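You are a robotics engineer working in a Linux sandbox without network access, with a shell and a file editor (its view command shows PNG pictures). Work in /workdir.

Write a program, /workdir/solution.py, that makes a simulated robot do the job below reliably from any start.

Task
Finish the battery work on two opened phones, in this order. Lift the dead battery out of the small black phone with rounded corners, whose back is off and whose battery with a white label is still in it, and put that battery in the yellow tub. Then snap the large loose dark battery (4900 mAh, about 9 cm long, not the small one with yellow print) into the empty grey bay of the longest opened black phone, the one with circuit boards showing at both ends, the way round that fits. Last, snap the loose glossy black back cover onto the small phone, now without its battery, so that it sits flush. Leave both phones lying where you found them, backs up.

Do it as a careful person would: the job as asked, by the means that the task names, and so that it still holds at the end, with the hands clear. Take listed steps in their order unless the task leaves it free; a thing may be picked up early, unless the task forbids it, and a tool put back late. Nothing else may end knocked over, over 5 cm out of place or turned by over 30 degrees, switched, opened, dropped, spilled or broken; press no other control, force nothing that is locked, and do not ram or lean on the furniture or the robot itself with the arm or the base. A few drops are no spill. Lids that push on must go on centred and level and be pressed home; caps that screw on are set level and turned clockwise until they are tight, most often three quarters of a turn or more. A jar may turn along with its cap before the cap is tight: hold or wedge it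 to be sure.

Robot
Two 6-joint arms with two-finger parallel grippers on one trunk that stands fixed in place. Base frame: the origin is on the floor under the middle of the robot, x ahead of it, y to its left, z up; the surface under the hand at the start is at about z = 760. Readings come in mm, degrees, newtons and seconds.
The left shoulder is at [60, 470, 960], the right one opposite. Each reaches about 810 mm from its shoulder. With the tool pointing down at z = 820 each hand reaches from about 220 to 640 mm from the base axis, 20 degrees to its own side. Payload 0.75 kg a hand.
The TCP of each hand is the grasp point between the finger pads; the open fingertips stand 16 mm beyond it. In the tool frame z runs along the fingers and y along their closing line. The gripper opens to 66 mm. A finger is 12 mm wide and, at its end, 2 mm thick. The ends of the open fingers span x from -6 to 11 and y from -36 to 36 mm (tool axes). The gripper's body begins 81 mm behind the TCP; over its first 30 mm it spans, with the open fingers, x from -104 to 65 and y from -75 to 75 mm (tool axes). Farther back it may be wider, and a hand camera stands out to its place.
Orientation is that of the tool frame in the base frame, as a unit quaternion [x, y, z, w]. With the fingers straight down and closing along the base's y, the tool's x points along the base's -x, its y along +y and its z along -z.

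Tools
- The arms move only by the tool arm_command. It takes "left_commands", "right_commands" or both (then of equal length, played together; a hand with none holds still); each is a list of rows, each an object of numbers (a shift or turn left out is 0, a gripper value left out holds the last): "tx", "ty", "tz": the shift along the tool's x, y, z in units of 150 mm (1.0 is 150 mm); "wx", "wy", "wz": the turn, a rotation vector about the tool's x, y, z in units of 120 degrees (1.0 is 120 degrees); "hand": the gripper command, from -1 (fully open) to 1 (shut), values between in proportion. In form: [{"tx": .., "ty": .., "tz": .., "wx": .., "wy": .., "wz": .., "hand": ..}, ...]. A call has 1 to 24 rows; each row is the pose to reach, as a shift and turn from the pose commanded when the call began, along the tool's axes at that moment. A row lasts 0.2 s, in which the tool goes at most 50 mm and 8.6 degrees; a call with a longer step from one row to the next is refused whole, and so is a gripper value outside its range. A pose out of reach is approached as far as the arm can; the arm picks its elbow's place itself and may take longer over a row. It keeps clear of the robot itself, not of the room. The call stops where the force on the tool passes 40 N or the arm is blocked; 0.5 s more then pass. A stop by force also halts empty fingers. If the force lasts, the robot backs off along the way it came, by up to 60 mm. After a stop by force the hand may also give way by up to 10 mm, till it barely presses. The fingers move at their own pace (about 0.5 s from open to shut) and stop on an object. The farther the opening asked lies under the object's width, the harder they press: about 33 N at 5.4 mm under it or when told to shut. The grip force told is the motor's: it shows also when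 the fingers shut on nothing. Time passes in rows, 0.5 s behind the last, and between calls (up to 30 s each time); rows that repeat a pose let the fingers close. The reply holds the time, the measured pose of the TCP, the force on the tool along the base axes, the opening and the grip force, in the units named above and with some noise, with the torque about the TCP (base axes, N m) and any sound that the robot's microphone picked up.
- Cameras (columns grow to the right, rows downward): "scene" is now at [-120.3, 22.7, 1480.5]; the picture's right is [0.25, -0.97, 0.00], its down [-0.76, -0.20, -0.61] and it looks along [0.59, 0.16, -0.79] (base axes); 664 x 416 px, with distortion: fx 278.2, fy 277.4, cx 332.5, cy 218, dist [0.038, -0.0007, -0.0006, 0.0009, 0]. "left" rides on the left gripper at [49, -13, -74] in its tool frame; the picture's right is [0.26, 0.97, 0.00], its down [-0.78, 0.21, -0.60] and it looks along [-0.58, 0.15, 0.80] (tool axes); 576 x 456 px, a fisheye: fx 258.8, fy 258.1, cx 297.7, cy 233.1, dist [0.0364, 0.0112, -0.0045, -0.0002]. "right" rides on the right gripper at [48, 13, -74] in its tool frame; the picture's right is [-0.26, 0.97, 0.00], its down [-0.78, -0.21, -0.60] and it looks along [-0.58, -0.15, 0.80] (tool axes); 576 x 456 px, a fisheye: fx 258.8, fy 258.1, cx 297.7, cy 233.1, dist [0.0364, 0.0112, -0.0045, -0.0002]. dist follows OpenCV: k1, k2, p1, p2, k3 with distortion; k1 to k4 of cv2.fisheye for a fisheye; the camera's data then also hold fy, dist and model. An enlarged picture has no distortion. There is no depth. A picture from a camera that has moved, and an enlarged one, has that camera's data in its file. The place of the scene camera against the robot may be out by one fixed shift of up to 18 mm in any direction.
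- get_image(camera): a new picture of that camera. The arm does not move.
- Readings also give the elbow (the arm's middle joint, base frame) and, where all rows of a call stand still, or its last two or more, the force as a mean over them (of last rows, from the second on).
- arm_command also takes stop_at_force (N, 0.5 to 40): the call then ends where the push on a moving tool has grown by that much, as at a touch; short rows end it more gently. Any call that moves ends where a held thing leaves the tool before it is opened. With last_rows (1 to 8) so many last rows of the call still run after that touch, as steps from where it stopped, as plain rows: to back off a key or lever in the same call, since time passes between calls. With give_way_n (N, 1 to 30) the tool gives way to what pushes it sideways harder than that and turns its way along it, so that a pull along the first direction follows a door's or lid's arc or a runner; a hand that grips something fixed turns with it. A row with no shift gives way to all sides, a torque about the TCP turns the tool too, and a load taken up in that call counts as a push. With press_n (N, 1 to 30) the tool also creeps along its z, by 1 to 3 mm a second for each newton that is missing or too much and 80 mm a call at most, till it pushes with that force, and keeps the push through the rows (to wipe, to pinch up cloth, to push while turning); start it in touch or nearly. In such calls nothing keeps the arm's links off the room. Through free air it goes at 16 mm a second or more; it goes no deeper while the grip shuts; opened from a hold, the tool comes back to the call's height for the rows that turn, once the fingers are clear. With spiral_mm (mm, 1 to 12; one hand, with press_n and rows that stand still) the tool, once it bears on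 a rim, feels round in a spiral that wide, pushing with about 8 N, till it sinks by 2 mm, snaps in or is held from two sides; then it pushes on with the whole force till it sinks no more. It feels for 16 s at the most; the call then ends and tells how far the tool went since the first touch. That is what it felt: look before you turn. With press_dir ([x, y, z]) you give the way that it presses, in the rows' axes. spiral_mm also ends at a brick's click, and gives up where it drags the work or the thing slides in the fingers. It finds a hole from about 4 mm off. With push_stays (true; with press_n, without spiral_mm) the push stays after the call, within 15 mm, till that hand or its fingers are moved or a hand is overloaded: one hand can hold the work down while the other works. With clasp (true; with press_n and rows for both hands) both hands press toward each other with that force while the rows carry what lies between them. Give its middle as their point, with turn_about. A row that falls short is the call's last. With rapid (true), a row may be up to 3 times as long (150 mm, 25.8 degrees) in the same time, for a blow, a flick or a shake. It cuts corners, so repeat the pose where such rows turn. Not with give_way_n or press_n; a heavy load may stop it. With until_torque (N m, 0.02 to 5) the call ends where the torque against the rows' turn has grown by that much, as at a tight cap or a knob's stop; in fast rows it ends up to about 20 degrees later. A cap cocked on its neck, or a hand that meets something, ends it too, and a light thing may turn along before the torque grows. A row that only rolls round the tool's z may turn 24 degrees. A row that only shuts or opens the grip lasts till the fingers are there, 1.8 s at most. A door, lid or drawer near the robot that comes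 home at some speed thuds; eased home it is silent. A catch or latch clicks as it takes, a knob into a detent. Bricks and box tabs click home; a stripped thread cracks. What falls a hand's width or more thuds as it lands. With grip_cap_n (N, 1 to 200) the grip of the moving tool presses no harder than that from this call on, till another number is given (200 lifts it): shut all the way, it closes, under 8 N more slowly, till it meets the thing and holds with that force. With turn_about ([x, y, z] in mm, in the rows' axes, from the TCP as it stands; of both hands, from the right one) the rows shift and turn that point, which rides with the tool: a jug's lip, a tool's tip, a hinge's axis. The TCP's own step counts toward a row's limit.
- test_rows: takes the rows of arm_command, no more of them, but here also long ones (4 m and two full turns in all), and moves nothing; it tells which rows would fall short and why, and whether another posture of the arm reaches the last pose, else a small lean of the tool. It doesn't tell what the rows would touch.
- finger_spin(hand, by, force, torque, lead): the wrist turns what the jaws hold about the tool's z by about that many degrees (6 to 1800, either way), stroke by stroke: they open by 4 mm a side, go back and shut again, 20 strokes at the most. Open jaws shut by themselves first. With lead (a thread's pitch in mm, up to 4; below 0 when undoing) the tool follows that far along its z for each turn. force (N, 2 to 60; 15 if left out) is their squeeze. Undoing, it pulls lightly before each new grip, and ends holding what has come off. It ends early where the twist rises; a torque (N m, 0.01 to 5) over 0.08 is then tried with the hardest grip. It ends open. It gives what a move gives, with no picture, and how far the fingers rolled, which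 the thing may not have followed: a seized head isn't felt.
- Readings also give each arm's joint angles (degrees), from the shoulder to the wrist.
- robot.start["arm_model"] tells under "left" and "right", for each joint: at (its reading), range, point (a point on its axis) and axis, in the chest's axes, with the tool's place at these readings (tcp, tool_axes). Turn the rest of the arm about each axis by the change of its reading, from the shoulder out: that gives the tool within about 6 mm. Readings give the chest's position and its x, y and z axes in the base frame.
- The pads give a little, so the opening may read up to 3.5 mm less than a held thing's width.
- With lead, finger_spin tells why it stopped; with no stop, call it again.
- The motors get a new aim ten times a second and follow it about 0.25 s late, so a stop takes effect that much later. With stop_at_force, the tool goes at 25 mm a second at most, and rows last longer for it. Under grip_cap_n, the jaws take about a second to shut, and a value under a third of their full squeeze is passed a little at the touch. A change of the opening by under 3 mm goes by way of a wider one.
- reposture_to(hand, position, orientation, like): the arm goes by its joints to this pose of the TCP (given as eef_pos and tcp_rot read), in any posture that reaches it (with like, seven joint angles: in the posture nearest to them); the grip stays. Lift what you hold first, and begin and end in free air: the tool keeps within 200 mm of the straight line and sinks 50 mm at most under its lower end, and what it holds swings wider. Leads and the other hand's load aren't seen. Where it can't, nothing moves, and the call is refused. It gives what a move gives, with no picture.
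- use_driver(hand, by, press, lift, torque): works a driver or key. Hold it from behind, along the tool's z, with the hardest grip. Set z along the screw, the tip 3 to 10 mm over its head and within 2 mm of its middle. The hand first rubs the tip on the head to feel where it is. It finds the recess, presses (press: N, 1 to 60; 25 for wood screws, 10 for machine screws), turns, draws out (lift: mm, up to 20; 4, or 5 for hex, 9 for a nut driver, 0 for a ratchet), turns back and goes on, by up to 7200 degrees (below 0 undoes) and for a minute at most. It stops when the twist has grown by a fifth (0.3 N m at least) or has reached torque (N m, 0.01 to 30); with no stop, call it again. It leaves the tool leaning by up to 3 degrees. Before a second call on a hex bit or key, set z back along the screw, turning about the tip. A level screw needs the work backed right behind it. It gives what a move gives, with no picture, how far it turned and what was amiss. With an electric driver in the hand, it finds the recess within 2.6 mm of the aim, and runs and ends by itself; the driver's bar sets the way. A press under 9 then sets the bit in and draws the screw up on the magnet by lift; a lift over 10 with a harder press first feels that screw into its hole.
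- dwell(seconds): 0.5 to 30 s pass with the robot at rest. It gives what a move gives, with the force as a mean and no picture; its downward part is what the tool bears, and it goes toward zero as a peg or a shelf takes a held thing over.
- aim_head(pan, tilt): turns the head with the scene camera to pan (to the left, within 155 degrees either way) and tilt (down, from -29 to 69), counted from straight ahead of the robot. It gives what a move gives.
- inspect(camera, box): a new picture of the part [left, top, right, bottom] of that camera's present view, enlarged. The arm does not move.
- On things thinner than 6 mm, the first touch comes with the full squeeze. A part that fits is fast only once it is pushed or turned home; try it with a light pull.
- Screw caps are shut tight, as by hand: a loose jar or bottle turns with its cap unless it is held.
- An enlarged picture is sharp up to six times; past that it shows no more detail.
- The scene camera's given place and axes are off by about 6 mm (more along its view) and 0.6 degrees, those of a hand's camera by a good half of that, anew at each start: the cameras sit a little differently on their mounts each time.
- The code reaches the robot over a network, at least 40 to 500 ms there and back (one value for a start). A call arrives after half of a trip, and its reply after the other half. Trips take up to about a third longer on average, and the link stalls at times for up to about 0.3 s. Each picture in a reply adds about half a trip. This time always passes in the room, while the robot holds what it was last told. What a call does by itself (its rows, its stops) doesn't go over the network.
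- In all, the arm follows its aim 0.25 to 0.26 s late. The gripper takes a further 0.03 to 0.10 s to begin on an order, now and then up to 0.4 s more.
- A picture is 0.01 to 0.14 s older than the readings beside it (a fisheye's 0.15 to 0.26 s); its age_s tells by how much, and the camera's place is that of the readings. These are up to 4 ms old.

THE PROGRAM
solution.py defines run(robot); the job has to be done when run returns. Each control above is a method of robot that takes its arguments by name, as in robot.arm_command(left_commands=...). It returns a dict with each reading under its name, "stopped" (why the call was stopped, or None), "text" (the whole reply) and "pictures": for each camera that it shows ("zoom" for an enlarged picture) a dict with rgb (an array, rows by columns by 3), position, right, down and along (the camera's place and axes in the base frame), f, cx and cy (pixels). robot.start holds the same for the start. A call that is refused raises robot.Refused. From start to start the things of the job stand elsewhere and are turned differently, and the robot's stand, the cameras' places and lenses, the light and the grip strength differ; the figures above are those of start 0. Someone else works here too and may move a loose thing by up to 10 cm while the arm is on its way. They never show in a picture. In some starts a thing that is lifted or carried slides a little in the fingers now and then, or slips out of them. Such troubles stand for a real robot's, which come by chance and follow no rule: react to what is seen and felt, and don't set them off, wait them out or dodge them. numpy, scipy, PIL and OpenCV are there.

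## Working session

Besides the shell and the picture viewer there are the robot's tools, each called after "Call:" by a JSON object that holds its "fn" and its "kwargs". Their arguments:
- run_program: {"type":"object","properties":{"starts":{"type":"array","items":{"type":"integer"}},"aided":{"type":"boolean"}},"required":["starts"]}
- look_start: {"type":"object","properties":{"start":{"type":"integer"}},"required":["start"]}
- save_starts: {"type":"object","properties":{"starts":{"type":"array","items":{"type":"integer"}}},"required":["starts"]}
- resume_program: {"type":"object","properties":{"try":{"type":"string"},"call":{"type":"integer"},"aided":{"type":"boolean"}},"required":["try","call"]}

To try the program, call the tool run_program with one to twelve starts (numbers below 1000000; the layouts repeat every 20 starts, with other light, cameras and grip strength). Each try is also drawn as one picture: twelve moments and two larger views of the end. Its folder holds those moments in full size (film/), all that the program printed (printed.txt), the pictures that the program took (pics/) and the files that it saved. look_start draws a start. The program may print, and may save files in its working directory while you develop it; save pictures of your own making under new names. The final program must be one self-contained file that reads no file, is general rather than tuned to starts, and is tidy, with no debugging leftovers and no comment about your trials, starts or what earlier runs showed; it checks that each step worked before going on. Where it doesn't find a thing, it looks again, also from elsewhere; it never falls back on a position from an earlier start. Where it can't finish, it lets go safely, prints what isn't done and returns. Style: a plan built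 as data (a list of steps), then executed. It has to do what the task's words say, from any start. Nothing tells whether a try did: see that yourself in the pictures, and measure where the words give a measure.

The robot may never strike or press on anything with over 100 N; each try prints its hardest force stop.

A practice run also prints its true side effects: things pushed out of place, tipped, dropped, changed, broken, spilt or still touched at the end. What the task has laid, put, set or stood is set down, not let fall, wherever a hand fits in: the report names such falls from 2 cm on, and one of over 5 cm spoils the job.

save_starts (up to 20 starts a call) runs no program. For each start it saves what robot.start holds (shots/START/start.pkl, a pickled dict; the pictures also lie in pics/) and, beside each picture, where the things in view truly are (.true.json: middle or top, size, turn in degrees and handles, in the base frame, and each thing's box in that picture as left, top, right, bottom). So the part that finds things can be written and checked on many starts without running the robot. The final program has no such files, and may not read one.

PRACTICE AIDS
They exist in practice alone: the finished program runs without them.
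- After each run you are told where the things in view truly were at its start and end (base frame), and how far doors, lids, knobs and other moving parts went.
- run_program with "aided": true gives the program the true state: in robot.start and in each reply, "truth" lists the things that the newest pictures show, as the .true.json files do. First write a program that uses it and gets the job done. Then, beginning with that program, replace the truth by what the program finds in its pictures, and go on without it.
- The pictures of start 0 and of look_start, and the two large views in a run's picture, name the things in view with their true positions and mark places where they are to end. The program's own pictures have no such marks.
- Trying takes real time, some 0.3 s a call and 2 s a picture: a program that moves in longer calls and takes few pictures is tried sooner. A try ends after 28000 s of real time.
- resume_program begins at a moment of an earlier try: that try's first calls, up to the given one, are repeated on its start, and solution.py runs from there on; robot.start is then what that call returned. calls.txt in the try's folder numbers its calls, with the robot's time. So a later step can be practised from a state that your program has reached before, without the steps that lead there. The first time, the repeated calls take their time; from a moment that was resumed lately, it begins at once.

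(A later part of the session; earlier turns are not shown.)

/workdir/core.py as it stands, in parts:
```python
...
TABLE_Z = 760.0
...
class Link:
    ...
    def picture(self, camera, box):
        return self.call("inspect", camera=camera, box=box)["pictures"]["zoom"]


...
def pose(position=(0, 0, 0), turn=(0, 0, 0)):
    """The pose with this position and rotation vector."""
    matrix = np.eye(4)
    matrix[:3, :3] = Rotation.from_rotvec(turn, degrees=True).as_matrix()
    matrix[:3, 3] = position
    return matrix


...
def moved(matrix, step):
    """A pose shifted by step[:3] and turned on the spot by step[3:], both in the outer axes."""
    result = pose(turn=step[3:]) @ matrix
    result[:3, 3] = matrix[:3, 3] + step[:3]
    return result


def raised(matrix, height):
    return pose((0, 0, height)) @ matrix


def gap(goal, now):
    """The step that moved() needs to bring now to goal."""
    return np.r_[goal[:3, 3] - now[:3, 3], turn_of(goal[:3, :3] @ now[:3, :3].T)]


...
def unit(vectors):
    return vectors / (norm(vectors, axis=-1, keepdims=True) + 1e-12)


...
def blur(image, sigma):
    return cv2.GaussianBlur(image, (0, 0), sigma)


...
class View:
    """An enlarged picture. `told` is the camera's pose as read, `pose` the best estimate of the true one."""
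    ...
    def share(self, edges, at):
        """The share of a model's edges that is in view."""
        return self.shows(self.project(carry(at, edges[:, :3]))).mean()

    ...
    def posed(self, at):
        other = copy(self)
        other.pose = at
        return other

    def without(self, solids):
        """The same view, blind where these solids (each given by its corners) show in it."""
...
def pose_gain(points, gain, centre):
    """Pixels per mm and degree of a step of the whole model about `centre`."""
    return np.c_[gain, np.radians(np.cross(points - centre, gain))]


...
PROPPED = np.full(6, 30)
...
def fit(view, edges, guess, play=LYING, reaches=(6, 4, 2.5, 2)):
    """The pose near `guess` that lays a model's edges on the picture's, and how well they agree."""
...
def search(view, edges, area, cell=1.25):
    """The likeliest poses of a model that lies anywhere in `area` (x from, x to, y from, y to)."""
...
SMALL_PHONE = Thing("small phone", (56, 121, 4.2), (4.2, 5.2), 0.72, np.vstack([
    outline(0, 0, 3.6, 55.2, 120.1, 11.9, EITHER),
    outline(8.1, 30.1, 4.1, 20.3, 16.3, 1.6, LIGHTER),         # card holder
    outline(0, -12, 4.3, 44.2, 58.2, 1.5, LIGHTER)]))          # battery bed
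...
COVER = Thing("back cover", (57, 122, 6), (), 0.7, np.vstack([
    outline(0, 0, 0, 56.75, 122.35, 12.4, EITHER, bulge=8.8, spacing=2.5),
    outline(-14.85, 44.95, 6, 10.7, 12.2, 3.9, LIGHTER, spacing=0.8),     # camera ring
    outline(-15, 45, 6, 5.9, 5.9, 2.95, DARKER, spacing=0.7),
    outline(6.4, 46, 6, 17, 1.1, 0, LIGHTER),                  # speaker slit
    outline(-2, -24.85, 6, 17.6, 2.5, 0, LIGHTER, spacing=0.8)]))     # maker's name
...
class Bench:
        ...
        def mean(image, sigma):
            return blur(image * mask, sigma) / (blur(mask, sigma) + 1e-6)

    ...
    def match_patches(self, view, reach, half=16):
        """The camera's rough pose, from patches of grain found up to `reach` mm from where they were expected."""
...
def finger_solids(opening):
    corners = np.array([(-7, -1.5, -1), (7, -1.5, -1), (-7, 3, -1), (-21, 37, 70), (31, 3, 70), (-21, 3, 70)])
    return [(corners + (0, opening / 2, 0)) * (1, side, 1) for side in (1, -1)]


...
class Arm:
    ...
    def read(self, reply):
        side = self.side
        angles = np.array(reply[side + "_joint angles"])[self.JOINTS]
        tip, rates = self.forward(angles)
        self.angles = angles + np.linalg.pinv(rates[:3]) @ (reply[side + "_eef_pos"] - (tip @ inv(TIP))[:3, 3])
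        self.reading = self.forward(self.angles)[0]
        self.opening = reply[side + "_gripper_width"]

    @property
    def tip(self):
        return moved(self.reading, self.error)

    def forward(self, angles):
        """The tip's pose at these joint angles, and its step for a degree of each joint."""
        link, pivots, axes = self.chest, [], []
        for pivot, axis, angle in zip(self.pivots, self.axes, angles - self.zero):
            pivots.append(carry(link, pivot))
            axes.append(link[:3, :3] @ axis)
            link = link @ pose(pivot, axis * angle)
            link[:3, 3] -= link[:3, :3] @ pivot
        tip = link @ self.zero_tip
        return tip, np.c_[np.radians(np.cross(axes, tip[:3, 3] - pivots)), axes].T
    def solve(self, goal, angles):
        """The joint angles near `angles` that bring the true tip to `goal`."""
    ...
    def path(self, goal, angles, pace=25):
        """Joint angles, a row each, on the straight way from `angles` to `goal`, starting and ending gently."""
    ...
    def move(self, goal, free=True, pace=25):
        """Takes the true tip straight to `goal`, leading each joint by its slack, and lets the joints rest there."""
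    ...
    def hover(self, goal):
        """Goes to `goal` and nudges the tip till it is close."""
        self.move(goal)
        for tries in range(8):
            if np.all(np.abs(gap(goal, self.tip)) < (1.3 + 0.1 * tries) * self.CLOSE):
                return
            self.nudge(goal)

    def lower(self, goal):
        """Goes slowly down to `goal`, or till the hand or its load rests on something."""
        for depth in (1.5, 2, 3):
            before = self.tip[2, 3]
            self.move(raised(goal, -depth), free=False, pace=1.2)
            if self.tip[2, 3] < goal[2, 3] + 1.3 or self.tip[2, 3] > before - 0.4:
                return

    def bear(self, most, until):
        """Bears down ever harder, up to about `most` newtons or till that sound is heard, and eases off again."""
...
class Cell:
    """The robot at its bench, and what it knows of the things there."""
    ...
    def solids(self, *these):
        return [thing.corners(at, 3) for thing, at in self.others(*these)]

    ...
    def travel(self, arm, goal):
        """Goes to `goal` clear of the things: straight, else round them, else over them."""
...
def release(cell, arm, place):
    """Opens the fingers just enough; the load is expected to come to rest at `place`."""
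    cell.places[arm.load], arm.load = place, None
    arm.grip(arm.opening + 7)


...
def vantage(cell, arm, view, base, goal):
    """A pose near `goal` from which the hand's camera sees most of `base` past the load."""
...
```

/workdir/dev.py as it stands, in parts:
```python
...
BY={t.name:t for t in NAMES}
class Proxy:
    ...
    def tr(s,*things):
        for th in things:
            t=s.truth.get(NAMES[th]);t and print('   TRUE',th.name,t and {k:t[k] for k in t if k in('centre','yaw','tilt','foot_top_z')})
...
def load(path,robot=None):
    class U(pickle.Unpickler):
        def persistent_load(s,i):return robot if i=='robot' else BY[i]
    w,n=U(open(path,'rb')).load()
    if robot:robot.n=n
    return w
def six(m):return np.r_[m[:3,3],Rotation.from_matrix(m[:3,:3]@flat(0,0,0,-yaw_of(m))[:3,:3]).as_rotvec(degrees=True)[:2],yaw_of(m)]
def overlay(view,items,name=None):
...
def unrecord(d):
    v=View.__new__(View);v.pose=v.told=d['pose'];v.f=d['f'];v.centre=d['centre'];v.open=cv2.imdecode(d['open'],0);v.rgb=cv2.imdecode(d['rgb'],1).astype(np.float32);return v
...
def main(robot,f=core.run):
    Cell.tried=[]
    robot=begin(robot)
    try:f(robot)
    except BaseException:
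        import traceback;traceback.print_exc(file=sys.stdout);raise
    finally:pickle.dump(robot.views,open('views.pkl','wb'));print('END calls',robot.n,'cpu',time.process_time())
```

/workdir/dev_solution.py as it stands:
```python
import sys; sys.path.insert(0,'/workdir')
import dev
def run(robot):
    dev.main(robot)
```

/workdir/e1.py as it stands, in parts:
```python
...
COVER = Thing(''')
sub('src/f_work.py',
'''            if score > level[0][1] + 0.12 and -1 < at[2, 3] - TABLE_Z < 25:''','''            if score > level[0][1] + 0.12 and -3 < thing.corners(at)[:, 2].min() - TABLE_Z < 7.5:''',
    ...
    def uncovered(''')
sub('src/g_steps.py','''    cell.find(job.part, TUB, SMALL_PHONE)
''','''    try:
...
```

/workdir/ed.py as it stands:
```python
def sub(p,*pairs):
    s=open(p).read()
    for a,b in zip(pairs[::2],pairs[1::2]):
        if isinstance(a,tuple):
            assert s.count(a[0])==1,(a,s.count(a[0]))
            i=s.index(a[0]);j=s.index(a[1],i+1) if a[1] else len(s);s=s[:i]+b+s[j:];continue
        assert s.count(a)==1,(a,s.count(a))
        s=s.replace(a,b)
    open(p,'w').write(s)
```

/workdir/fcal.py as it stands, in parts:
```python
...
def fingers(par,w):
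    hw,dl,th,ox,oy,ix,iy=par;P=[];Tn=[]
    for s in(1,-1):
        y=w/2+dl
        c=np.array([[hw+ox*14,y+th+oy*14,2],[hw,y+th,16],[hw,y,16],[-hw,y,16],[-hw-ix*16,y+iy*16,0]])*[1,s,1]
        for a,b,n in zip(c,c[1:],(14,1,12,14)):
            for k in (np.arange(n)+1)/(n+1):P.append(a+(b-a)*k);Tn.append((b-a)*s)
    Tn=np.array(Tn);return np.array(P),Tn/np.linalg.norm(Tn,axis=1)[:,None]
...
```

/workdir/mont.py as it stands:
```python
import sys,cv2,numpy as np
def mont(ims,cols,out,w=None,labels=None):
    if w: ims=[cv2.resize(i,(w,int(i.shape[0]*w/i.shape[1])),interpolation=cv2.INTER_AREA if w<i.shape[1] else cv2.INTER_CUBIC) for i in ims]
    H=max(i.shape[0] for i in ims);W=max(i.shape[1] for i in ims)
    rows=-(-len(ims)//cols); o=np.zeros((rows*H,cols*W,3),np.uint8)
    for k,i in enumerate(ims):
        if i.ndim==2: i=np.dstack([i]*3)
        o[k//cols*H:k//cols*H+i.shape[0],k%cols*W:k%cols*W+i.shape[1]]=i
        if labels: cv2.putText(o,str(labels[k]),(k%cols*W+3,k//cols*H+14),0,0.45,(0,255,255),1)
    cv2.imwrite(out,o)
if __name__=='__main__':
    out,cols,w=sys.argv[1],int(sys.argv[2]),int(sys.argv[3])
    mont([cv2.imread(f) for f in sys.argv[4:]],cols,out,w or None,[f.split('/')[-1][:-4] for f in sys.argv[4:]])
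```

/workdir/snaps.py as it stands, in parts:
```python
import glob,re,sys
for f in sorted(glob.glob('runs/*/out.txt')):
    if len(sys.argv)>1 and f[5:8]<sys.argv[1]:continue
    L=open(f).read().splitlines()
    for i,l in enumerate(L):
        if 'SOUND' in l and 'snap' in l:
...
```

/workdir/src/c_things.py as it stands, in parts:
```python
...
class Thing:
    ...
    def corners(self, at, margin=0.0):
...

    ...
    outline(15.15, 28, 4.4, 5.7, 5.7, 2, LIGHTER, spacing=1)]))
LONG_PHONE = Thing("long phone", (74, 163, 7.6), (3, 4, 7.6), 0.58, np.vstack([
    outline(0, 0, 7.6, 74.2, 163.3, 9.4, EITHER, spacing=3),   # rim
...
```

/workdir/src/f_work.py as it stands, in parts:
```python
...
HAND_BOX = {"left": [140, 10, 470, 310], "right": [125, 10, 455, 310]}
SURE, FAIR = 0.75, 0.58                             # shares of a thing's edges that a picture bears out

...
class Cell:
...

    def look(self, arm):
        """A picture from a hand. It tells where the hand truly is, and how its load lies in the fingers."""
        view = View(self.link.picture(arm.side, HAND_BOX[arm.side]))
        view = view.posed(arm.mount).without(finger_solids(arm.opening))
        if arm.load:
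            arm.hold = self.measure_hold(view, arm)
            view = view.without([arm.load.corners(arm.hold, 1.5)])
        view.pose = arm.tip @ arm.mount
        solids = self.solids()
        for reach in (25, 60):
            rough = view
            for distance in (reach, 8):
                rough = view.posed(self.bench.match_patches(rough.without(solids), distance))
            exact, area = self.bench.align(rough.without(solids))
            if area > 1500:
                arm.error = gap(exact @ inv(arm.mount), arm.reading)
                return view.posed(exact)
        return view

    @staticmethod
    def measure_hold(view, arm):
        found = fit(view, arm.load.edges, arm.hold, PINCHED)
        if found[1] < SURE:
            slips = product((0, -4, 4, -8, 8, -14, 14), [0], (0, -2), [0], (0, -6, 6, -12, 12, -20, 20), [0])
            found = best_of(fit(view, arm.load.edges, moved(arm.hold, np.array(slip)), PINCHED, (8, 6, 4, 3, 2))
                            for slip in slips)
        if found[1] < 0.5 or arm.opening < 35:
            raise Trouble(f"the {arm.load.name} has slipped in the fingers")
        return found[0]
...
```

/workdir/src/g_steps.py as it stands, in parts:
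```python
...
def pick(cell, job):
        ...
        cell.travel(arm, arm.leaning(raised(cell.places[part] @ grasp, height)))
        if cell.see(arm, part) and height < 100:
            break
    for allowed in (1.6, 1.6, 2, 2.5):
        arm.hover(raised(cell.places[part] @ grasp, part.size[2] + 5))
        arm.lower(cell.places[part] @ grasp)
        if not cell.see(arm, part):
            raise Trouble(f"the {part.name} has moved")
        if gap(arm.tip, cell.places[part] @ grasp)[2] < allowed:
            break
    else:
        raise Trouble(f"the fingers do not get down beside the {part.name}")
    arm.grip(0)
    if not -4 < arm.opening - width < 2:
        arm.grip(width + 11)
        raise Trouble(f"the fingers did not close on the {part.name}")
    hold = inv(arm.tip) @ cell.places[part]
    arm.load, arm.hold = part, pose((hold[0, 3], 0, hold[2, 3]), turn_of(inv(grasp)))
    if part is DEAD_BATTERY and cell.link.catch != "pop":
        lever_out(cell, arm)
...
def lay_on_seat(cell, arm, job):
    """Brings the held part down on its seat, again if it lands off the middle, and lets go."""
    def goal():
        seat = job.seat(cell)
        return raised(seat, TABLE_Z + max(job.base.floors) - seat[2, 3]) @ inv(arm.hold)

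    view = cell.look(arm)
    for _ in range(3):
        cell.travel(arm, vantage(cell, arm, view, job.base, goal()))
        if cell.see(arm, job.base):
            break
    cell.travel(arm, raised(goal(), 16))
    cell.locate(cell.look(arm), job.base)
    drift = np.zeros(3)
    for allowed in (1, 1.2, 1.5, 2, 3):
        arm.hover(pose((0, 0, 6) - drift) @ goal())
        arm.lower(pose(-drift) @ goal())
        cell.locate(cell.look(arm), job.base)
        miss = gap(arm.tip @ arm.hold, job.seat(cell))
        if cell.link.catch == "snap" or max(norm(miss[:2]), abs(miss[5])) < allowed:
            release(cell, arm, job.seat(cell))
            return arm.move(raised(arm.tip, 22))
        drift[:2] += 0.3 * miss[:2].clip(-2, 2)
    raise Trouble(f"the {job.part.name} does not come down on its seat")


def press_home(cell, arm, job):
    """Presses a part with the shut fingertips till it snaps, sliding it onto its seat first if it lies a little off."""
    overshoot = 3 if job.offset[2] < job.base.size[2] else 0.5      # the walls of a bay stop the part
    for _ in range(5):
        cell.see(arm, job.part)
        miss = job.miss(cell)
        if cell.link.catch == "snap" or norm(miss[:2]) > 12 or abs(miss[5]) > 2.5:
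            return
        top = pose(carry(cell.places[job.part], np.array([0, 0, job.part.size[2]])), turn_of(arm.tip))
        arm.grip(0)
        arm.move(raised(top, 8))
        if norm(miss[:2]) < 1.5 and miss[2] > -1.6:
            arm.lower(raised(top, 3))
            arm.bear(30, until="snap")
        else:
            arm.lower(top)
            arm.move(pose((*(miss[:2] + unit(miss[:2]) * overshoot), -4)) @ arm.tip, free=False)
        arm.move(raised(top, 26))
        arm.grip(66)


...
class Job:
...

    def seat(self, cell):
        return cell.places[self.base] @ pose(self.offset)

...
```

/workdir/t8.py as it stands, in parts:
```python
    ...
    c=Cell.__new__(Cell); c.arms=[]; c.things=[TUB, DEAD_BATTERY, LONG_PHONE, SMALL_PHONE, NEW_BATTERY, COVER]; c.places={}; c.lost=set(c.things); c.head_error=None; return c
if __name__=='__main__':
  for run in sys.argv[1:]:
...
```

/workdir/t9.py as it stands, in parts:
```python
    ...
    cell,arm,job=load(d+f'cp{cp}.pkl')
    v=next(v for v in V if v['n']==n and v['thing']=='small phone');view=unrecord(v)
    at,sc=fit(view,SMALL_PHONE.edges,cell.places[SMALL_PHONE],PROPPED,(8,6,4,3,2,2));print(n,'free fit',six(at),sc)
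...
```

View /workdir/v/a.png

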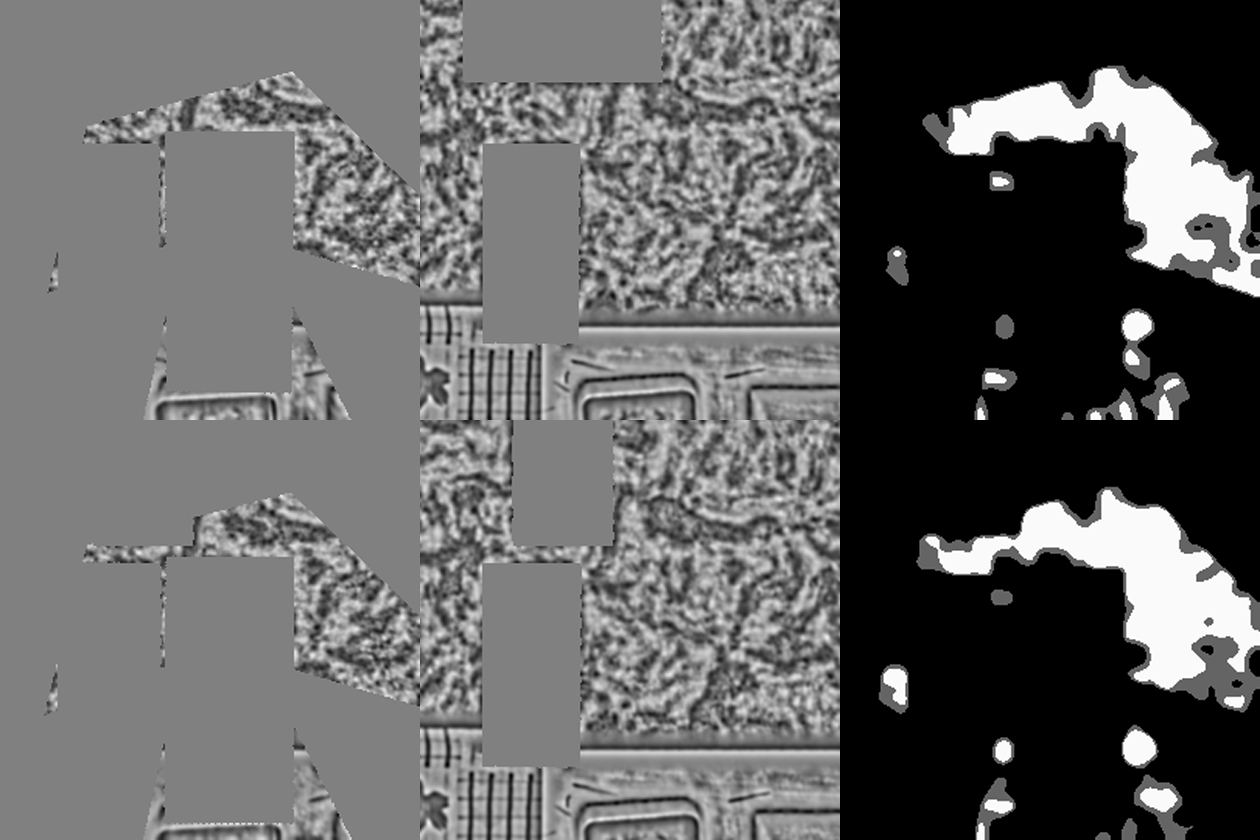

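```bash
cd /workdir; cat > t10.py <<'EOF'
import glob,sys,pickle,re
from dev import *
def cases(pats):
    for p in pats:
      for d in sorted(glob.glob(f'runs/{p}_start*/')):
        V=pickle.load(open(d+'views.pkl','rb'))
        pans=sorted(int(f[-11:-8]) for f in glob.glob(d+'ov/*_pan.jpg'))
        cps=sorted(int(re.search(r'cp(\d+)',f)[1]) for f in glob.glob(d+'cp*.pkl'))
        last=lambda n:max([p for p in pans if p<=n],default=-1)
        cache={}
        for v in V:
            if v['thing'] not in('small phone','long phone'):continue
            cp=[c for c in cps if last(c)==last(v['n'])]
            if not cp:continue
            if cp[0] not in cache:cache={cp[0]:load(d+f'cp{cp[0]}.pkl')[0]}
            cell=cache[cp[0]];view=unrecord(v);th=BY[v['thing']]
            if view.share(th.edges,v['at'])<.35:continue
            at,sc=fit(view,th.edges,v['at'],PROPPED,(6,4,3,2,2))
            if sc<.7:continue
            yield d[5:-1],v['n'],cell,view.without(cell.solids()),th,inv(view.pose)@at
def align(self,view,win=4,pw=2,thr=.6,prior=(.01,.01),it=12):
    window = self.window(view);start=view.pose
    ground, known = self.GROUND[window], self.map[window];K=np.repeat(prior,3)
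    for _ in range(it):
        grain, seen = self.grain(view, ground, self.known[window])
        likeness = blur(grain * known, win) / np.sqrt(blur(grain ** 2, win) * blur(known ** 2 * seen, win) + 1e-3)
        use = (cv2.erode(seen.astype(np.uint8), np.ones((7, 7))) > 0) & (likeness > thr)
        points, sight = ground[use], ground[use] - view.pose[:3, 3]
        slope = np.stack([part[use] for part in np.gradient((grain + known) / 2)], 1)
        gain = pose_gain(points, np.c_[slope, -(slope * sight[:, :2]).sum(1) / sight[:, 2]], view.pose[:3, 3])
        weight = (likeness[use] - thr) / (1.1 - likeness[use]) * abs(unit(sight)[:, 2]) ** pw
        step = np.linalg.solve((gain.T * weight) @ gain + np.diag(K), gain.T @ (weight * (grain - known)[use]))
        view.pose = moved(view.pose, step)
        if np.abs(step).max() < 0.01:break
    return view.pose
if __name__=='__main__':
  VAR=[{},dict(pw=4),dict(win=7),dict(win=7,pw=4),dict(win=7,thr=.7,pw=3),dict(win=10,pw=2),dict(pw=6)]
  R=[]
  for d,n,cell,view,th,rel in cases(['040','043']):
    r=[six(align(cell.bench,view.posed(view.pose),it=20,**k)@rel)[2:5]-(760,0,0) for k in VAR];R.append(r)
    if abs(np.array(r)[:,0]).max()>1.3:print(d,n,th.name,'h %.0f'%(view.pose[2,3]-760),np.array(r)[:,0])
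  R=np.array(R);print(len(R))
  for k,r in zip(VAR,R.transpose(1,0,2)):print(k,'mean',r.mean(0),'rms',np.sqrt((r**2).mean(0)),'max',abs(r).max(0))
EOF
time python3 t10.py
```

```text
040_start10 106 small phone h 116 [-2.32 -2.29 -2.29 -2.22 -2.19 -2.21 -2.18]
040_start14 97 small phone h 115 [-2.67 -2.62 -2.61 -2.14 -1.11 -2.62 -1.28]
040_start25 104 small phone h 113 [-1.57 -1.85 -2.23 -2.08 -2.04 -2.3  -1.83]
040_start8 128 small phone h 119 [-2.31 -0.66 -0.55 -0.66 -0.7  -0.44 -0.89]
043_start13 101 small phone h 120 [-1.67 -1.59 -1.23 -1.39 -1.52 -1.29 -1.52]
043_start16 127 small phone h 121 [-1.97 -1.93 -2.16 -2.14 -2.   -2.42 -1.88]
108
{} mean [-0.14 -0.04  0.08] rms [0.54 0.16 0.26] max [2.67 0.87 1.16]
{'pw': 4} mean [-0.13 -0.04  0.08] rms [0.49 0.16 0.25] max [2.62 0.9  1.15]
{'win': 7} mean [-0.13 -0.05  0.07] rms [0.51 0.16 0.25] max [2.61 0.9  1.15]
{'win': 7, 'pw': 4} mean [-0.13 -0.04  0.07] rms [0.49 0.17 0.25] max [2.22 1.02 1.11]
{'win': 7, 'thr': 0.7, 'pw': 3} mean [-0.12 -0.06  0.06] rms [0.45 0.19 0.26] max [2.19 1.27 1.2 ]
{'win': 10, 'pw': 2} mean [-0.14 -0.04  0.06] rms [0.52 0.17 0.25] max [2.62 0.9  1.09]
{'pw': 6} mean [-0.12 -0.04  0.07] rms [0.44 0.18 0.24] max [2.18 1.23 1.16]
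real	0m32.771s
user	0m32.428s
sys	0m0.220s
```

```bash
cd /workdir; cat > solution.py <<'EOF'
import sys; sys.path.insert(0,'/workdir')
from dev import *
def go(robot):
    cell,arm,job=load('/workdir/runs/043_start13/cp98.pkl',robot)
    old=Cell.look;k=[0]
    def look(s,arm):
        v=old(s,arm)
        for box in ([70,0,526,456],[40,0,556,300],[0,0,576,456]):
            p=s.link.picture(arm.side,box);w=View(p).posed(arm.mount).without(finger_solids(arm.opening))
            if arm.load:w=w.without([arm.load.corners(arm.hold,1.5)])
            w.pose=v.pose;w=w.without(s.solids());e,a=s.bench.align(w)
            print('WIDE',box,p['rgb'].shape,round(p['f']),round(p['cx']),round(p['cy']),gap(w.told,v.told),'tip',six(e@inv(arm.mount)),a,six(fit(v.posed(e),SMALL_PHONE.edges,s.places[SMALL_PHONE],PROPPED)[0]))
            overlay(w,[],f'ov/w{k[0]}.jpg');k[0]+=1
        return v
    Cell.look=look
    def goal():
        seat = job.seat(cell)
        return raised(seat, TABLE_Z + max(job.base.floors) - seat[2, 3]) @ inv(arm.hold)
    view=old(cell,arm)
    cell.travel(arm, vantage(cell, arm, view, job.base, goal()))
    cell.look(arm)
    cell.travel(arm, raised(goal(), 16))
    cell.look(arm)
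    arm.hover(pose((0, 0, 6)) @ goal());arm.lower(goal());cell.look(arm)
    print('miss',gap(arm.tip @ arm.hold, job.seat(cell)))
    arm.bear(20,until='snap');release(cell,arm,job.seat(cell));arm.move(raised(arm.tip,22));cell.look(arm);robot.tr(COVER,SMALL_PHONE)
def run(robot):main(robot,go)
EOF
```

```text
(no output)
```

Call:
{"fn": "resume_program", "kwargs": {"try": "043_start13", "call": 98, "aided": true}}

```text
start 13: the program ran to its end; ended at 212 s after 28 calls; force stops 0; side effects: none; picture: runs/044_start13/film.png
truly, at the start (base frame, mm): black smartphone middle [410.0, 100.0, 762.0], turned -90.0 degrees; old phone battery middle [398.0, 100.0, 766.0], turned -90.0 degrees; yellow dead cell tub middle [370.0, -40.0, 790.0], turned -90.0 degrees; opened smartphone middle [380.0, -291.0, 764.0], turned -75.0 degrees; black back cover middle [270.0, 120.0, 763.0], turned 0.0 degrees; steel screw tray middle [525.0, 170.0, 766.0], turned -86.0 degrees; large phone battery middle [260.0, -200.0, 762.0], turned 0.0 degrees; red socket switch middle [550.0, 353.0, 798.0], turned to -12.0 degrees (shut -12.0, open 12.0); white tablet middle [639.0, -74.0, 773.0], turned -95.0 degrees; black tablet middle [652.0, -84.0, 764.0], turned -93.0 degrees
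truly, at the end (base frame, mm): black smartphone middle [410.0, 99.0, 762.0], turned -90.0 degrees; old phone battery middle [367.0, -50.0, 764.0], turned -90.0 degrees; yellow dead cell tub middle [370.0, -40.0, 790.0], turned -90.0 degrees; opened smartphone middle [380.0, -291.0, 764.0], turned -75.0 degrees; black back cover middle [410.0, 99.0, 767.0], turned -91.0 degrees; steel screw tray middle [525.0, 170.0, 766.0], turned -86.0 degrees; white tablet middle [639.0, -74.0, 773.0], turned -95.0 degrees; red socket switch middle [550.0, 353.0, 798.0], turned to -12.0 degrees (shut -12.0, open 12.0); black tablet middle [652.0, -84.0, 764.0], turned -93.0 degrees; large phone battery middle [369.0, -292.0, 765.0], turned -75.0 degrees; purple wire middle [774.0, 106.0, 762.0]; stripped donor phone middle [750.0, 250.0, 763.0], turned -15.0 degrees; main circuit board middle [591.0, -418.0, 761.0], turned -91.0 degrees; white phone frame middle [577.0, -269.0, 764.0], turned -63.0 degrees; toothbrush middle [630.0, -450.0, 768.0], turned 86.0 degrees
truly, parts that move: red socket switch turns from -12 (shut) to 12 (open) degrees: -12 at the start, -12 to -12 on the way, -12 at the end; tweezer leg turns from 0 (shut) to 3 (open) degrees: -0 at the start, -0 to -0 on the way, -0 at the end
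```

```bash
cd /workdir; cat runs/044_start13/out.txt | tr -s ' ' | cut -c1-220; python3 mont.py v/a.png 3 400 runs/044_start13/ov/w[0-2].jpg
```

```text
 hold back cover [ -1.38 0.06 -1.24 -0. -0.89 -89.55] score 0.80
 99 look left tip [266.9 119.4 785.4 0. -0. 89.9] derr [-0.1 0.3 -0.1 0.2 -0.1 -0.1] area 4378 cpu 0.2 
 100 t183.4 move left [409.7 166.7 790.4 0. 0.9 -0.6] miss [-2.5 0.9 -2.3 0.1 0.6 -0. ] F [-2.1, 2.2, -1.7] w 56.0 
 hold back cover [ -1.96 0.24 -0.11 0.04 0.18 -89.49] score 0.81
 101 look left tip [407.9 169.3 786. 0.6 2. -0.5] derr [ 0.7 1.7 -2.1 0.4 0.5 0.1] area 7190 cpu 0.1 
WIDE [70, 0, 526, 456] (576, 576, 3) 134 288 288 [ 0.1 0. 0. -0.01 -0.01 -0. ] tip [407.37 169.38 787.38 0.02 1.23 -0.62] 16832 [408.21 96.49 759.35 -0.23 -0.03 -90.1 ]
WIDE [40, 0, 556, 300] (576, 576, 3) 134 288 288 [ 0.1 -0.1 0.1 -0.02 -0.02 -0. ] tip [407.44 169.27 787.46 0.01 1.23 -0.63] 16991 [408.27 96.37 759.44 -0.24 -0.03 -90.1 ]
WIDE [0, 0, 576, 456] (576, 576, 3) 134 288 288 [ 0.2 -0.1 0.1 -0.03 -0.04 -0.01] tip [407.5 169.17 787.58 0.06 1.13 -0.65] 16470 [408.35 96.3 759.5 -0.2 -0.12 -90.13]
 105 t188.3 move left [410.2 96.6 781.3 -0. -0.2 -0.7] miss [-0.5 1.3 -1.6 0.3 0.2 0.3] F [-6.8, 7.8, -1.7] w 56.0 
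 hold back cover [ -1.95 0.23 -0.07 0.07 0.22 -89.41] score 0.83
 106 look left tip [408.6 97.8 781.7 -0.3 -0.6 -0.6] derr [-1.1 -0.1 2. -0.6 -0.7 -0.2] area 8201 cpu 0.1 
WIDE [70, 0, 526, 456] (576, 576, 3) 134 288 288 [ 0.1 -0.1 0.1 -0.01 -0.01 -0. ] tip [408.89 97.35 782.21 -0.34 -0.64 -0.55] 10950 [408.27 96.82 760. -0. -0. -90.15]
WIDE [40, 0, 556, 300] (576, 576, 3) 134 288 288 [ 0.2 -0.1 0.2 -0.02 -0.02 -0. ] tip [408.95 97.23 782.25 -0.3 -0.65 -0.57] 11124 [408.27 96.82 760. -0. -0. -90.15]
WIDE [0, 0, 576, 456] (576, 576, 3) 134 288 288 [ 0.2 -0.2 0.3 -0.03 -0.04 -0. ] tip [409.04 97.19 782.26 -0.31 -0.6 -0.57] 11317 [408.27 96.82 760. -0. -0. -90.15]
 110 t192.4 move left [410.2 96.6 771.3 -0.1 -0.2 -0.7] miss [-0.7 0.4 -0.5 0.1 -0.1 0. ] F [-3.6, 3.8, -1.6] w 56.0 
 111 nudge miss [-0.1 -0.1 0.1 0. -0.3 -0.1] F [6.5, -6.4, -1.0]
 112 t197.2 move left [410.2 96.6 763.8 -0.1 -0.2 -0.7] miss [ 0.7 -0.9 1.6 -0. -0.2 -0.3] F [-3.4, 2.3, -1.3] w 56.0 {'free': False, 'pace': 1.2}
 hold back cover [ -1.94 0.27 -0.09 0.12 0.19 -89.41] score 0.89
 113 look left tip [410.9 95.7 765.7 -0.2 -0.5 -0.9] derr [-0. 0. 0.3 -0.1 -0. 0.1] area 7581 cpu 0.1 
WIDE [70, 0, 526, 456] (576, 576, 3) 134 288 288 [ 0. -0.1 0.1 0.01 0. 0. ] tip [410.89 95.56 765.68 -0.07 -0.47 -0.89] 11903 [408.27 96.82 760. -0. -0. -90.15]
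WIDE [40, 0, 556, 300] (576, 576, 3) 134 288 288 [ 0. -0.1 0.1 0. 0. 0. ] tip [410.9 95.58 765.67 -0.14 -0.43 -0.91] 11510 [408.27 96.82 760. -0. -0. -90.15]
WIDE [0, 0, 576, 456] (576, 576, 3) 134 288 288 [ 0. -0.1 0.2 0. 0. 0. ] tip [410.89 95.53 765.69 -0.09 -0.46 -0.9 ] 11655 [408.27 96.82 760. -0. -0. -90.15]
miss [ 0.69 -0.82 1.35 -0.07 -0.27 -0.14]
 SOUND 119 heard: snap 'snap'
 120 bear 20 [411.23 95.36 764.45 -0.29 -0.55 -0.88] F [2.8, -5.2, 0.5]
 121 grip left 63.0 63.0
 122 t210.3 move left [411.3 95.4 786.6 -0.3 -0.6 -0.9] miss [-0.1 0.3 -1.6 0.1 0.1 0.1] F [-5.6, 5.6, -3.5] w 63.0 
 123 look left tip [411.2 95.7 785.1 -0.2 -0.5 -0.9] derr [-0.1 0.1 0.1 -0. 0. -0.1] area 11290 cpu 0.1 
WIDE [70, 0, 526, 456] (576, 576, 3) 134 288 288 [ 0.1 0. 0.1 -0.01 -0.01 -0. ] tip [411.22 95.41 785.13 -0.09 -0.52 -0.89] 14246 [408.22 95.8 760.5 5.87 -2.84 -91.31]
WIDE [40, 0, 556, 300] (576, 576, 3) 134 288 288 [ 0.1 -0.1 0.2 -0.02 -0.02 -0.01] tip [411.28 95.39 785.28 -0.13 -0.54 -0.91] 14761 [408.28 95.76 760.66 5.77 -2.88 -91.33]
WIDE [0, 0, 576, 456] (576, 576, 3) 134 288 288 [ 0.1 -0.1 0.3 -0.04 -0.04 -0.01] tip [411.36 95.28 785.44 -0.18 -0.52 -0.9 ] 13570 [408.35 95.66 760.83 5.59 -2.88 -91.3 ]
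 TRUE back cover {'centre': [410.0, 99.0, 767.0], 'yaw': -91.0, 'tilt': 0, 'foot_top_z': [764.0, 770.0]}
 TRUE small phone {'centre': [410.0, 99.0, 762.0], 'yaw': -90.0, 'tilt': 0, 'foot_top_z': [760.0, 764.0]}
END calls 126 cpu 1.976541456
```

```bash
cd /workdir; cat > e2.py <<'EOF'
from ed import sub
sub('src/f_work.py',
'''SURE, FAIR''','''WIDE_BOX = [0, 0, 576, 456]
SURE, FAIR''',
('    def look(','    @staticmethod\n    def measure_hold'),'''    def look(self, arm):
        """A picture from a hand. It tells where the hand truly is, and how its load lies in the fingers."""
        def take(box):
            return View(self.link.picture(arm.side, box)).posed(arm.mount).without(finger_solids(arm.opening))

        view = wide = take(HAND_BOX[arm.side])
        if arm.load:
            arm.hold = self.measure_hold(view, arm)
            view, wide = (each.without([arm.load.corners(arm.hold, 1.5)]) for each in (view, take(WIDE_BOX)))
        solids = self.solids()
        for ground, reach in ((wide, 25), (view, 60)):
            camera = arm.tip @ arm.mount
            for distance in (reach, 8):
                camera = self.bench.match_patches(ground.posed(camera).without(solids), distance)
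            camera, area = self.bench.align(ground.posed(camera).without(solids))
            if area > 1500:
                arm.error = gap(camera @ inv(arm.mount), arm.reading)
                break
        return view.posed(arm.tip @ arm.mount)

''')
sub('src/g_steps.py',
'''< allowed:
            release(cell, arm, job.seat(cell))''','''< allowed:
            if not job.sunk:
                arm.bear(20, until="snap")
            release(cell, arm, job.seat(cell))''',
'''again if it lands off the middle, and lets go."""''','''again if it lands off the middle, presses it on and lets go."""''',
'3 if job.offset[2] < job.base.size[2] else 0.5','3 if job.sunk else 0.5',
'arm.lower(raised(top, 3))','arm.lower(raised(top, 4.5))',
'''    def seat(self, cell):''','''    @property
    def sunk(self):
        """Whether the seat lies in a bay, whose rim keeps the gripping fingers out."""
        return self.offset[2] < self.base.size[2]

    def seat(self, cell):''')
EOF
python3 e2.py && sh build.sh && python3 -c "import dev" && cp dev_solution.py solution.py
```

```text
(no output)
```

Call:
{"fn": "run_program", "kwargs": {"starts": [17,18,19,29,27,23], "aided": true}}

```text
start 17: the program ran to its end; ended at 193 s after 120 calls; force stops 0; side effects: none; picture: runs/045_start17/film.png
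truly, at the start (base frame, mm): black smartphone middle [410.0, 100.0, 762.0], turned -90.0 degrees; old phone battery middle [398.0, 100.0, 766.0], turned -90.0 degrees; yellow dead cell tub middle [370.0, -40.0, 790.0], turned -90.0 degrees; opened smartphone middle [374.0, -206.0, 764.0], turned 9.0 degrees; black back cover middle [270.0, 120.0, 763.0], turned 0.0 degrees; large phone battery middle [260.0, -200.0, 762.0], turned 0.0 degrees; steel screw tray middle [525.0, 170.0, 766.0], turned -86.0 degrees
truly, at the end (base frame, mm): black smartphone middle [409.0, 99.0, 762.0], turned -90.0 degrees; old phone battery middle [371.0, -48.0, 764.0], turned -89.0 degrees; yellow dead cell tub middle [370.0, -40.0, 790.0], turned -90.0 degrees; opened smartphone middle [372.0, -206.0, 764.0], turned 9.0 degrees; large phone battery middle [372.0, -217.0, 765.0], turned 9.0 degrees; red socket switch middle [550.0, 353.0, 798.0], turned to -12.0 degrees (shut -12.0, open 12.0); main circuit board middle [590.0, -419.0, 761.0], turned -91.0 degrees; white phone frame middle [577.0, -270.0, 764.0], turned -63.0 degrees; black back cover middle [409.0, 99.0, 767.0], turned -90.0 degrees; steel screw tray middle [525.0, 170.0, 766.0], turned -86.0 degrees; toothbrush middle [630.0, -450.0, 768.0], turned 86.0 degrees; charging port board middle [659.0, -467.0, 761.0], turned -112.0 degrees
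truly, parts that move: red socket switch turns from -12 (shut) to 12 (open) degrees: -12 at the start, -12 to -12 on the way, -12 at the end

start 18: the program ran to its end; ended at 222 s after 139 calls; force stops 0; side effects: none; picture: runs/045_start18/film.png
truly, at the start (base frame, mm): black smartphone middle [410.0, 150.0, 762.0], turned -90.0 degrees; old phone battery middle [398.0, 150.0, 766.0], turned -90.0 degrees; yellow dead cell tub middle [370.0, 10.0, 790.0], turned -90.0 degrees; opened smartphone middle [406.0, -186.0, 764.0], turned -155.0 degrees; black back cover middle [270.0, 170.0, 763.0], turned 0.0 degrees; large phone battery middle [260.0, -150.0, 762.0], turned 0.0 degrees; steel screw tray middle [525.0, 220.0, 766.0], turned -86.0 degrees; red socket switch middle [550.0, 403.0, 798.0], turned to -12.0 degrees (shut -12.0, open 12.0); white tablet middle [639.0, -24.0, 773.0], turned -95.0 degrees
truly, at the end (base frame, mm): black smartphone middle [411.0, 150.0, 762.0], turned -90.0 degrees; old phone battery middle [374.0, 8.0, 764.0], turned -90.0 degrees; yellow dead cell tub middle [370.0, 10.0, 790.0], turned -90.0 degrees; opened smartphone middle [406.0, -186.0, 764.0], turned -155.0 degrees; red socket switch middle [550.0, 403.0, 798.0], turned to -12.0 degrees (shut -12.0, open 12.0); large phone battery middle [403.0, -175.0, 765.0], turned -156.0 degrees; main circuit board middle [591.0, -368.0, 761.0], turned -91.0 degrees; black back cover middle [411.0, 150.0, 767.0], turned -91.0 degrees; steel screw tray middle [525.0, 220.0, 766.0], turned -86.0 degrees; toothbrush middle [630.0, -400.0, 768.0], turned 86.0 degrees; white phone frame middle [577.0, -219.0, 764.0], turned -63.0 degrees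; charging port board middle [659.0, -417.0, 761.0], turned -112.0 degrees; small charging plug middle [627.0, -534.0, 763.0], turned 123.0 degrees; silver screwdriver middle [647.0, -494.0, 765.0], turned -63.0 degrees
truly, parts that move: red socket switch turns from -12 (shut) to 12 (open) degrees: -12 at the start, -12 to -12 on the way, -12 at the end; side power key slides from 0 (shut) to 0 (open) mm: -0 at the start, -0 to -0 on the way, -0 at the end

start 19: the program ran to its end; ended at 253 s after 149 calls; force stops 0; side effects: none; picture: runs/045_start19/film.png
truly, at the start (base frame, mm): black smartphone middle [460.0, 100.0, 762.0], turned -90.0 degrees; old phone battery middle [448.0, 100.0, 766.0], turned -90.0 degrees; yellow dead cell tub middle [420.0, -40.0, 790.0], turned -90.0 degrees; opened smartphone middle [463.0, -265.0, 764.0], turned -176.0 degrees; black back cover middle [320.0, 120.0, 763.0], turned 0.0 degrees; steel screw tray middle [575.0, 170.0, 766.0], turned -86.0 degrees; large phone battery middle [310.0, -200.0, 762.0], turned 0.0 degrees; red socket switch middle [600.0, 353.0, 798.0], turned to -12.0 degrees (shut -12.0, open 12.0)
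truly, at the end (base frame, mm): black smartphone middle [460.0, 99.0, 762.0], turned -90.0 degrees; old phone battery middle [417.0, -55.0, 764.0], turned -89.0 degrees; yellow dead cell tub middle [420.0, -40.0, 790.0], turned -90.0 degrees; opened smartphone middle [463.0, -265.0, 764.0], turned -175.0 degrees; large phone battery middle [464.0, -254.0, 765.0], turned -175.0 degrees; red socket switch middle [600.0, 353.0, 798.0], turned to -12.0 degrees (shut -12.0, open 12.0); main circuit board middle [640.0, -419.0, 761.0], turned -91.0 degrees; white phone frame middle [627.0, -270.0, 764.0], turned -63.0 degrees; black back cover middle [460.0, 99.0, 767.0], turned -90.0 degrees
truly, parts that move: red socket switch turns from -12 (shut) to 12 (open) degrees: -12 at the start, -12 to -12 on the way, -12 at the end; tweezer leg turns from 0 (shut) to 3 (open) degrees: -0 at the start, -0 to -0 on the way, -0 at the end

start 29: the program ran to its end; ended at 214 s after 134 calls; force stops 0; side effects: none; picture: runs/045_start29/film.png
truly, at the start (base frame, mm): black smartphone middle [460.0, 100.0, 762.0], turned -90.0 degrees; old phone battery middle [448.0, 100.0, 766.0], turned -90.0 degrees; yellow dead cell tub middle [420.0, -40.0, 790.0], turned -90.0 degrees; opened smartphone middle [430.0, -311.0, 764.0], turned -163.0 degrees; black back cover middle [320.0, 120.0, 763.0], turned 0.0 degrees; large phone battery middle [310.0, -200.0, 762.0], turned 0.0 degrees; steel screw tray middle [575.0, 170.0, 766.0], turned -86.0 degrees; red socket switch middle [600.0, 353.0, 798.0], turned to -12.0 degrees (shut -12.0, open 12.0); white phone frame middle [627.0, -270.0, 764.0], turned -63.0 degrees
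truly, at the end (base frame, mm): black smartphone middle [462.0, 100.0, 762.0], turned -91.0 degrees; old phone battery middle [417.0, -52.0, 764.0], turned -89.0 degrees; yellow dead cell tub middle [420.0, -40.0, 790.0], turned -90.0 degrees; opened smartphone middle [431.0, -311.0, 764.0], turned -163.0 degrees; large phone battery middle [429.0, -300.0, 765.0], turned -163.0 degrees; red socket switch middle [600.0, 353.0, 798.0], turned to -12.0 degrees (shut -12.0, open 12.0); black back cover middle [462.0, 100.0, 767.0], turned -91.0 degrees; main circuit board middle [640.0, -419.0, 761.0], turned -91.0 degrees
truly, parts that move: red socket switch turns from -12 (shut) to 12 (open) degrees: -12 at the start, -12 to -12 on the way, -12 at the end; tweezer leg turns from 0 (shut) to 3 (open) degrees: -0 at the start, -0 to -0 on the way, -0 at the end

start 27: the program ran to its end; ended at 181 s after 119 calls; force stops 0; side effects: none; picture: runs/045_start27/film.png
truly, at the start (base frame, mm): black smartphone middle [410.0, 100.0, 762.0], turned -90.0 degrees; old phone battery middle [398.0, 100.0, 766.0], turned -90.0 degrees; yellow dead cell tub middle [370.0, -40.0, 790.0], turned -90.0 degrees; opened smartphone middle [348.0, -303.0, 764.0], turned 13.0 degrees; black back cover middle [270.0, 120.0, 763.0], turned 0.0 degrees; large phone battery middle [260.0, -200.0, 762.0], turned 0.0 degrees; steel screw tray middle [525.0, 170.0, 766.0], turned -86.0 degrees; white phone frame middle [577.0, -270.0, 764.0], turned -63.0 degrees; white tablet middle [639.0, -75.0, 773.0], turned -95.0 degrees; black tablet middle [652.0, -85.0, 764.0], turned -93.0 degrees; red socket switch middle [550.0, 353.0, 798.0], turned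 to -12.0 degrees (shut -12.0, open 12.0); main circuit board middle [590.0, -419.0, 761.0], turned -91.0 degrees; toothbrush middle [630.0, -450.0, 768.0], turned 86.0 degrees
truly, at the end (base frame, mm): black smartphone middle [411.0, 100.0, 762.0], turned -91.0 degrees; old phone battery middle [367.0, -47.0, 764.0], turned -90.0 degrees; yellow dead cell tub middle [370.0, -40.0, 790.0], turned -90.0 degrees; opened smartphone middle [351.0, -301.0, 764.0], turned 14.0 degrees; large phone battery middle [352.0, -313.0, 765.0], turned 14.0 degrees; red socket switch middle [550.0, 353.0, 798.0], turned to -12.0 degrees (shut -12.0, open 12.0); main circuit board middle [590.0, -419.0, 761.0], turned -91.0 degrees; white phone frame middle [577.0, -270.0, 764.0], turned -63.0 degrees; toothbrush middle [630.0, -450.0, 768.0], turned 86.0 degrees; steel screw tray middle [525.0, 170.0, 766.0], turned -86.0 degrees; black back cover middle [411.0, 100.0, 767.0], turned -91.0 degrees; charging port board middle [659.0, -467.0, 761.0], turned -112.0 degrees; repaired blue phone middle [665.0, 480.0, 764.0], turned -12.0 degrees
truly, parts that move: red socket switch turns from -12 (shut) to 12 (open) degrees: -12 at the start, -12 to -12 on the way, -12 at the end

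start 23: the program ran to its end; ended at 203 s after 137 calls; force stops 0; side effects: none; picture: runs/045_start23/film.png
truly, at the start (base frame, mm): black smartphone middle [460.0, 150.0, 762.0], turned -90.0 degrees; old phone battery middle [448.0, 150.0, 766.0], turned -90.0 degrees; yellow dead cell tub middle [420.0, 10.0, 790.0], turned -90.0 degrees; opened smartphone middle [408.0, -192.0, 764.0], turned 168.0 degrees; large phone battery middle [310.0, -150.0, 762.0], turned 0.0 degrees; black back cover middle [320.0, 170.0, 763.0], turned 0.0 degrees; white phone frame middle [627.0, -219.0, 764.0], turned -63.0 degrees; steel screw tray middle [575.0, 220.0, 766.0], turned -86.0 degrees; white tablet middle [689.0, -24.0, 773.0], turned -95.0 degrees; black tablet middle [702.0, -34.0, 764.0], turned -93.0 degrees
truly, at the end (base frame, mm): black smartphone middle [459.0, 151.0, 762.0], turned -91.0 degrees; old phone battery middle [418.0, 10.0, 764.0], turned -90.0 degrees; yellow dead cell tub middle [420.0, 10.0, 790.0], turned -90.0 degrees; opened smartphone middle [407.0, -191.0, 764.0], turned 168.0 degrees; large phone battery middle [411.0, -181.0, 765.0], turned 168.0 degrees; red socket switch middle [600.0, 403.0, 798.0], turned to -12.0 degrees (shut -12.0, open 12.0); black back cover middle [459.0, 151.0, 767.0], turned -91.0 degrees; steel screw tray middle [575.0, 220.0, 766.0], turned -86.0 degrees; main circuit board middle [641.0, -368.0, 761.0], turned -91.0 degrees
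truly, parts that move: red socket switch turns from -12 (shut) to 12 (open) degrees: -12 at the start, -12 to -12 on the way, -12 at the end; tweezer leg turns from 0 (shut) to 3 (open) degrees: -0 at the start, -0 to -0 on the way, -0 at the end
```

```bash
cd /workdir; python3 rep.py 045; python3 snaps.py 045 | grep back | cut -c1-200
```

```text
045_start17 DONE | 24'pop' | DONE | 75'snap' | DONE | 114'snap' | DONE | END calls 120 cpu 25.232001583
045_start18 DONE | 25'pop' | STOP33 | Trouble: stopped in row 7 (left hand): the held thing left the tool; the commanded pose is now the measured on | NF S dead 0.57/1.0 | DONE | 93'snap' | DONE | 133'snap' | DONE | END calls 139 cpu 26.654520161
045_start19 DONE | 26'pop' | DONE | 80'snap' | DONE | STOP108 | Trouble: stopped in row 7 (left hand): the held thing left the tool; the commanded pose is now the measured on | MOVED S back [-12.2, -1.5, -0.0, 6.0] 0.83 | 143'snap' | DONE | END calls 149 cpu 32.525937119
045_start23 DONE | 32'pop' | DONE | 88'snap' | DONE | 131'snap' | DONE | END calls 137 cpu 22.438203648
045_start27 DONE | 25'pop' | DONE | 75'snap' | DONE | 113'snap' | DONE | END calls 119 cpu 24.969862437
045_start29 DONE | 25'pop' | DONE | 89'snap' | DONE | 128'snap' | DONE | END calls 134 cpu 24.68535752
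045_start17 |  locate H smal |  115 bear 20 [ | back ['767.0'] ['[764.0, 770.0]']
045_start18 |  locate H smal |  134 bear 20 [ | back ['767.0'] ['[764.0, 770.0]']
045_start19 |  locate H smal |  144 bear 20 [ | back ['767.0'] ['[764.0, 770.0]']
045_start23 |  locate H smal |  132 bear 20 [ | back ['767.0'] ['[764.0, 770.0]']
045_start27 |  locate H smal |  114 bear 20 [ | back ['767.0'] ['[764.0, 770.0]']
045_start29 |  locate H smal |  129 bear 20 [ | back ['767.0'] ['[764.0, 770.0]']
```

```bash
cd /workdir; cp -r src src_v45; cp core.py solution.py; awk 'length>120{print FILENAME": "FNR": "length}' core.py; python3 -m pyflakes core.py 2>&1 | head
```

```text
core.py: 462: 121
core.py: 739: 122
core.py: 1040: 122
python3.13: No module named pyflakes
```

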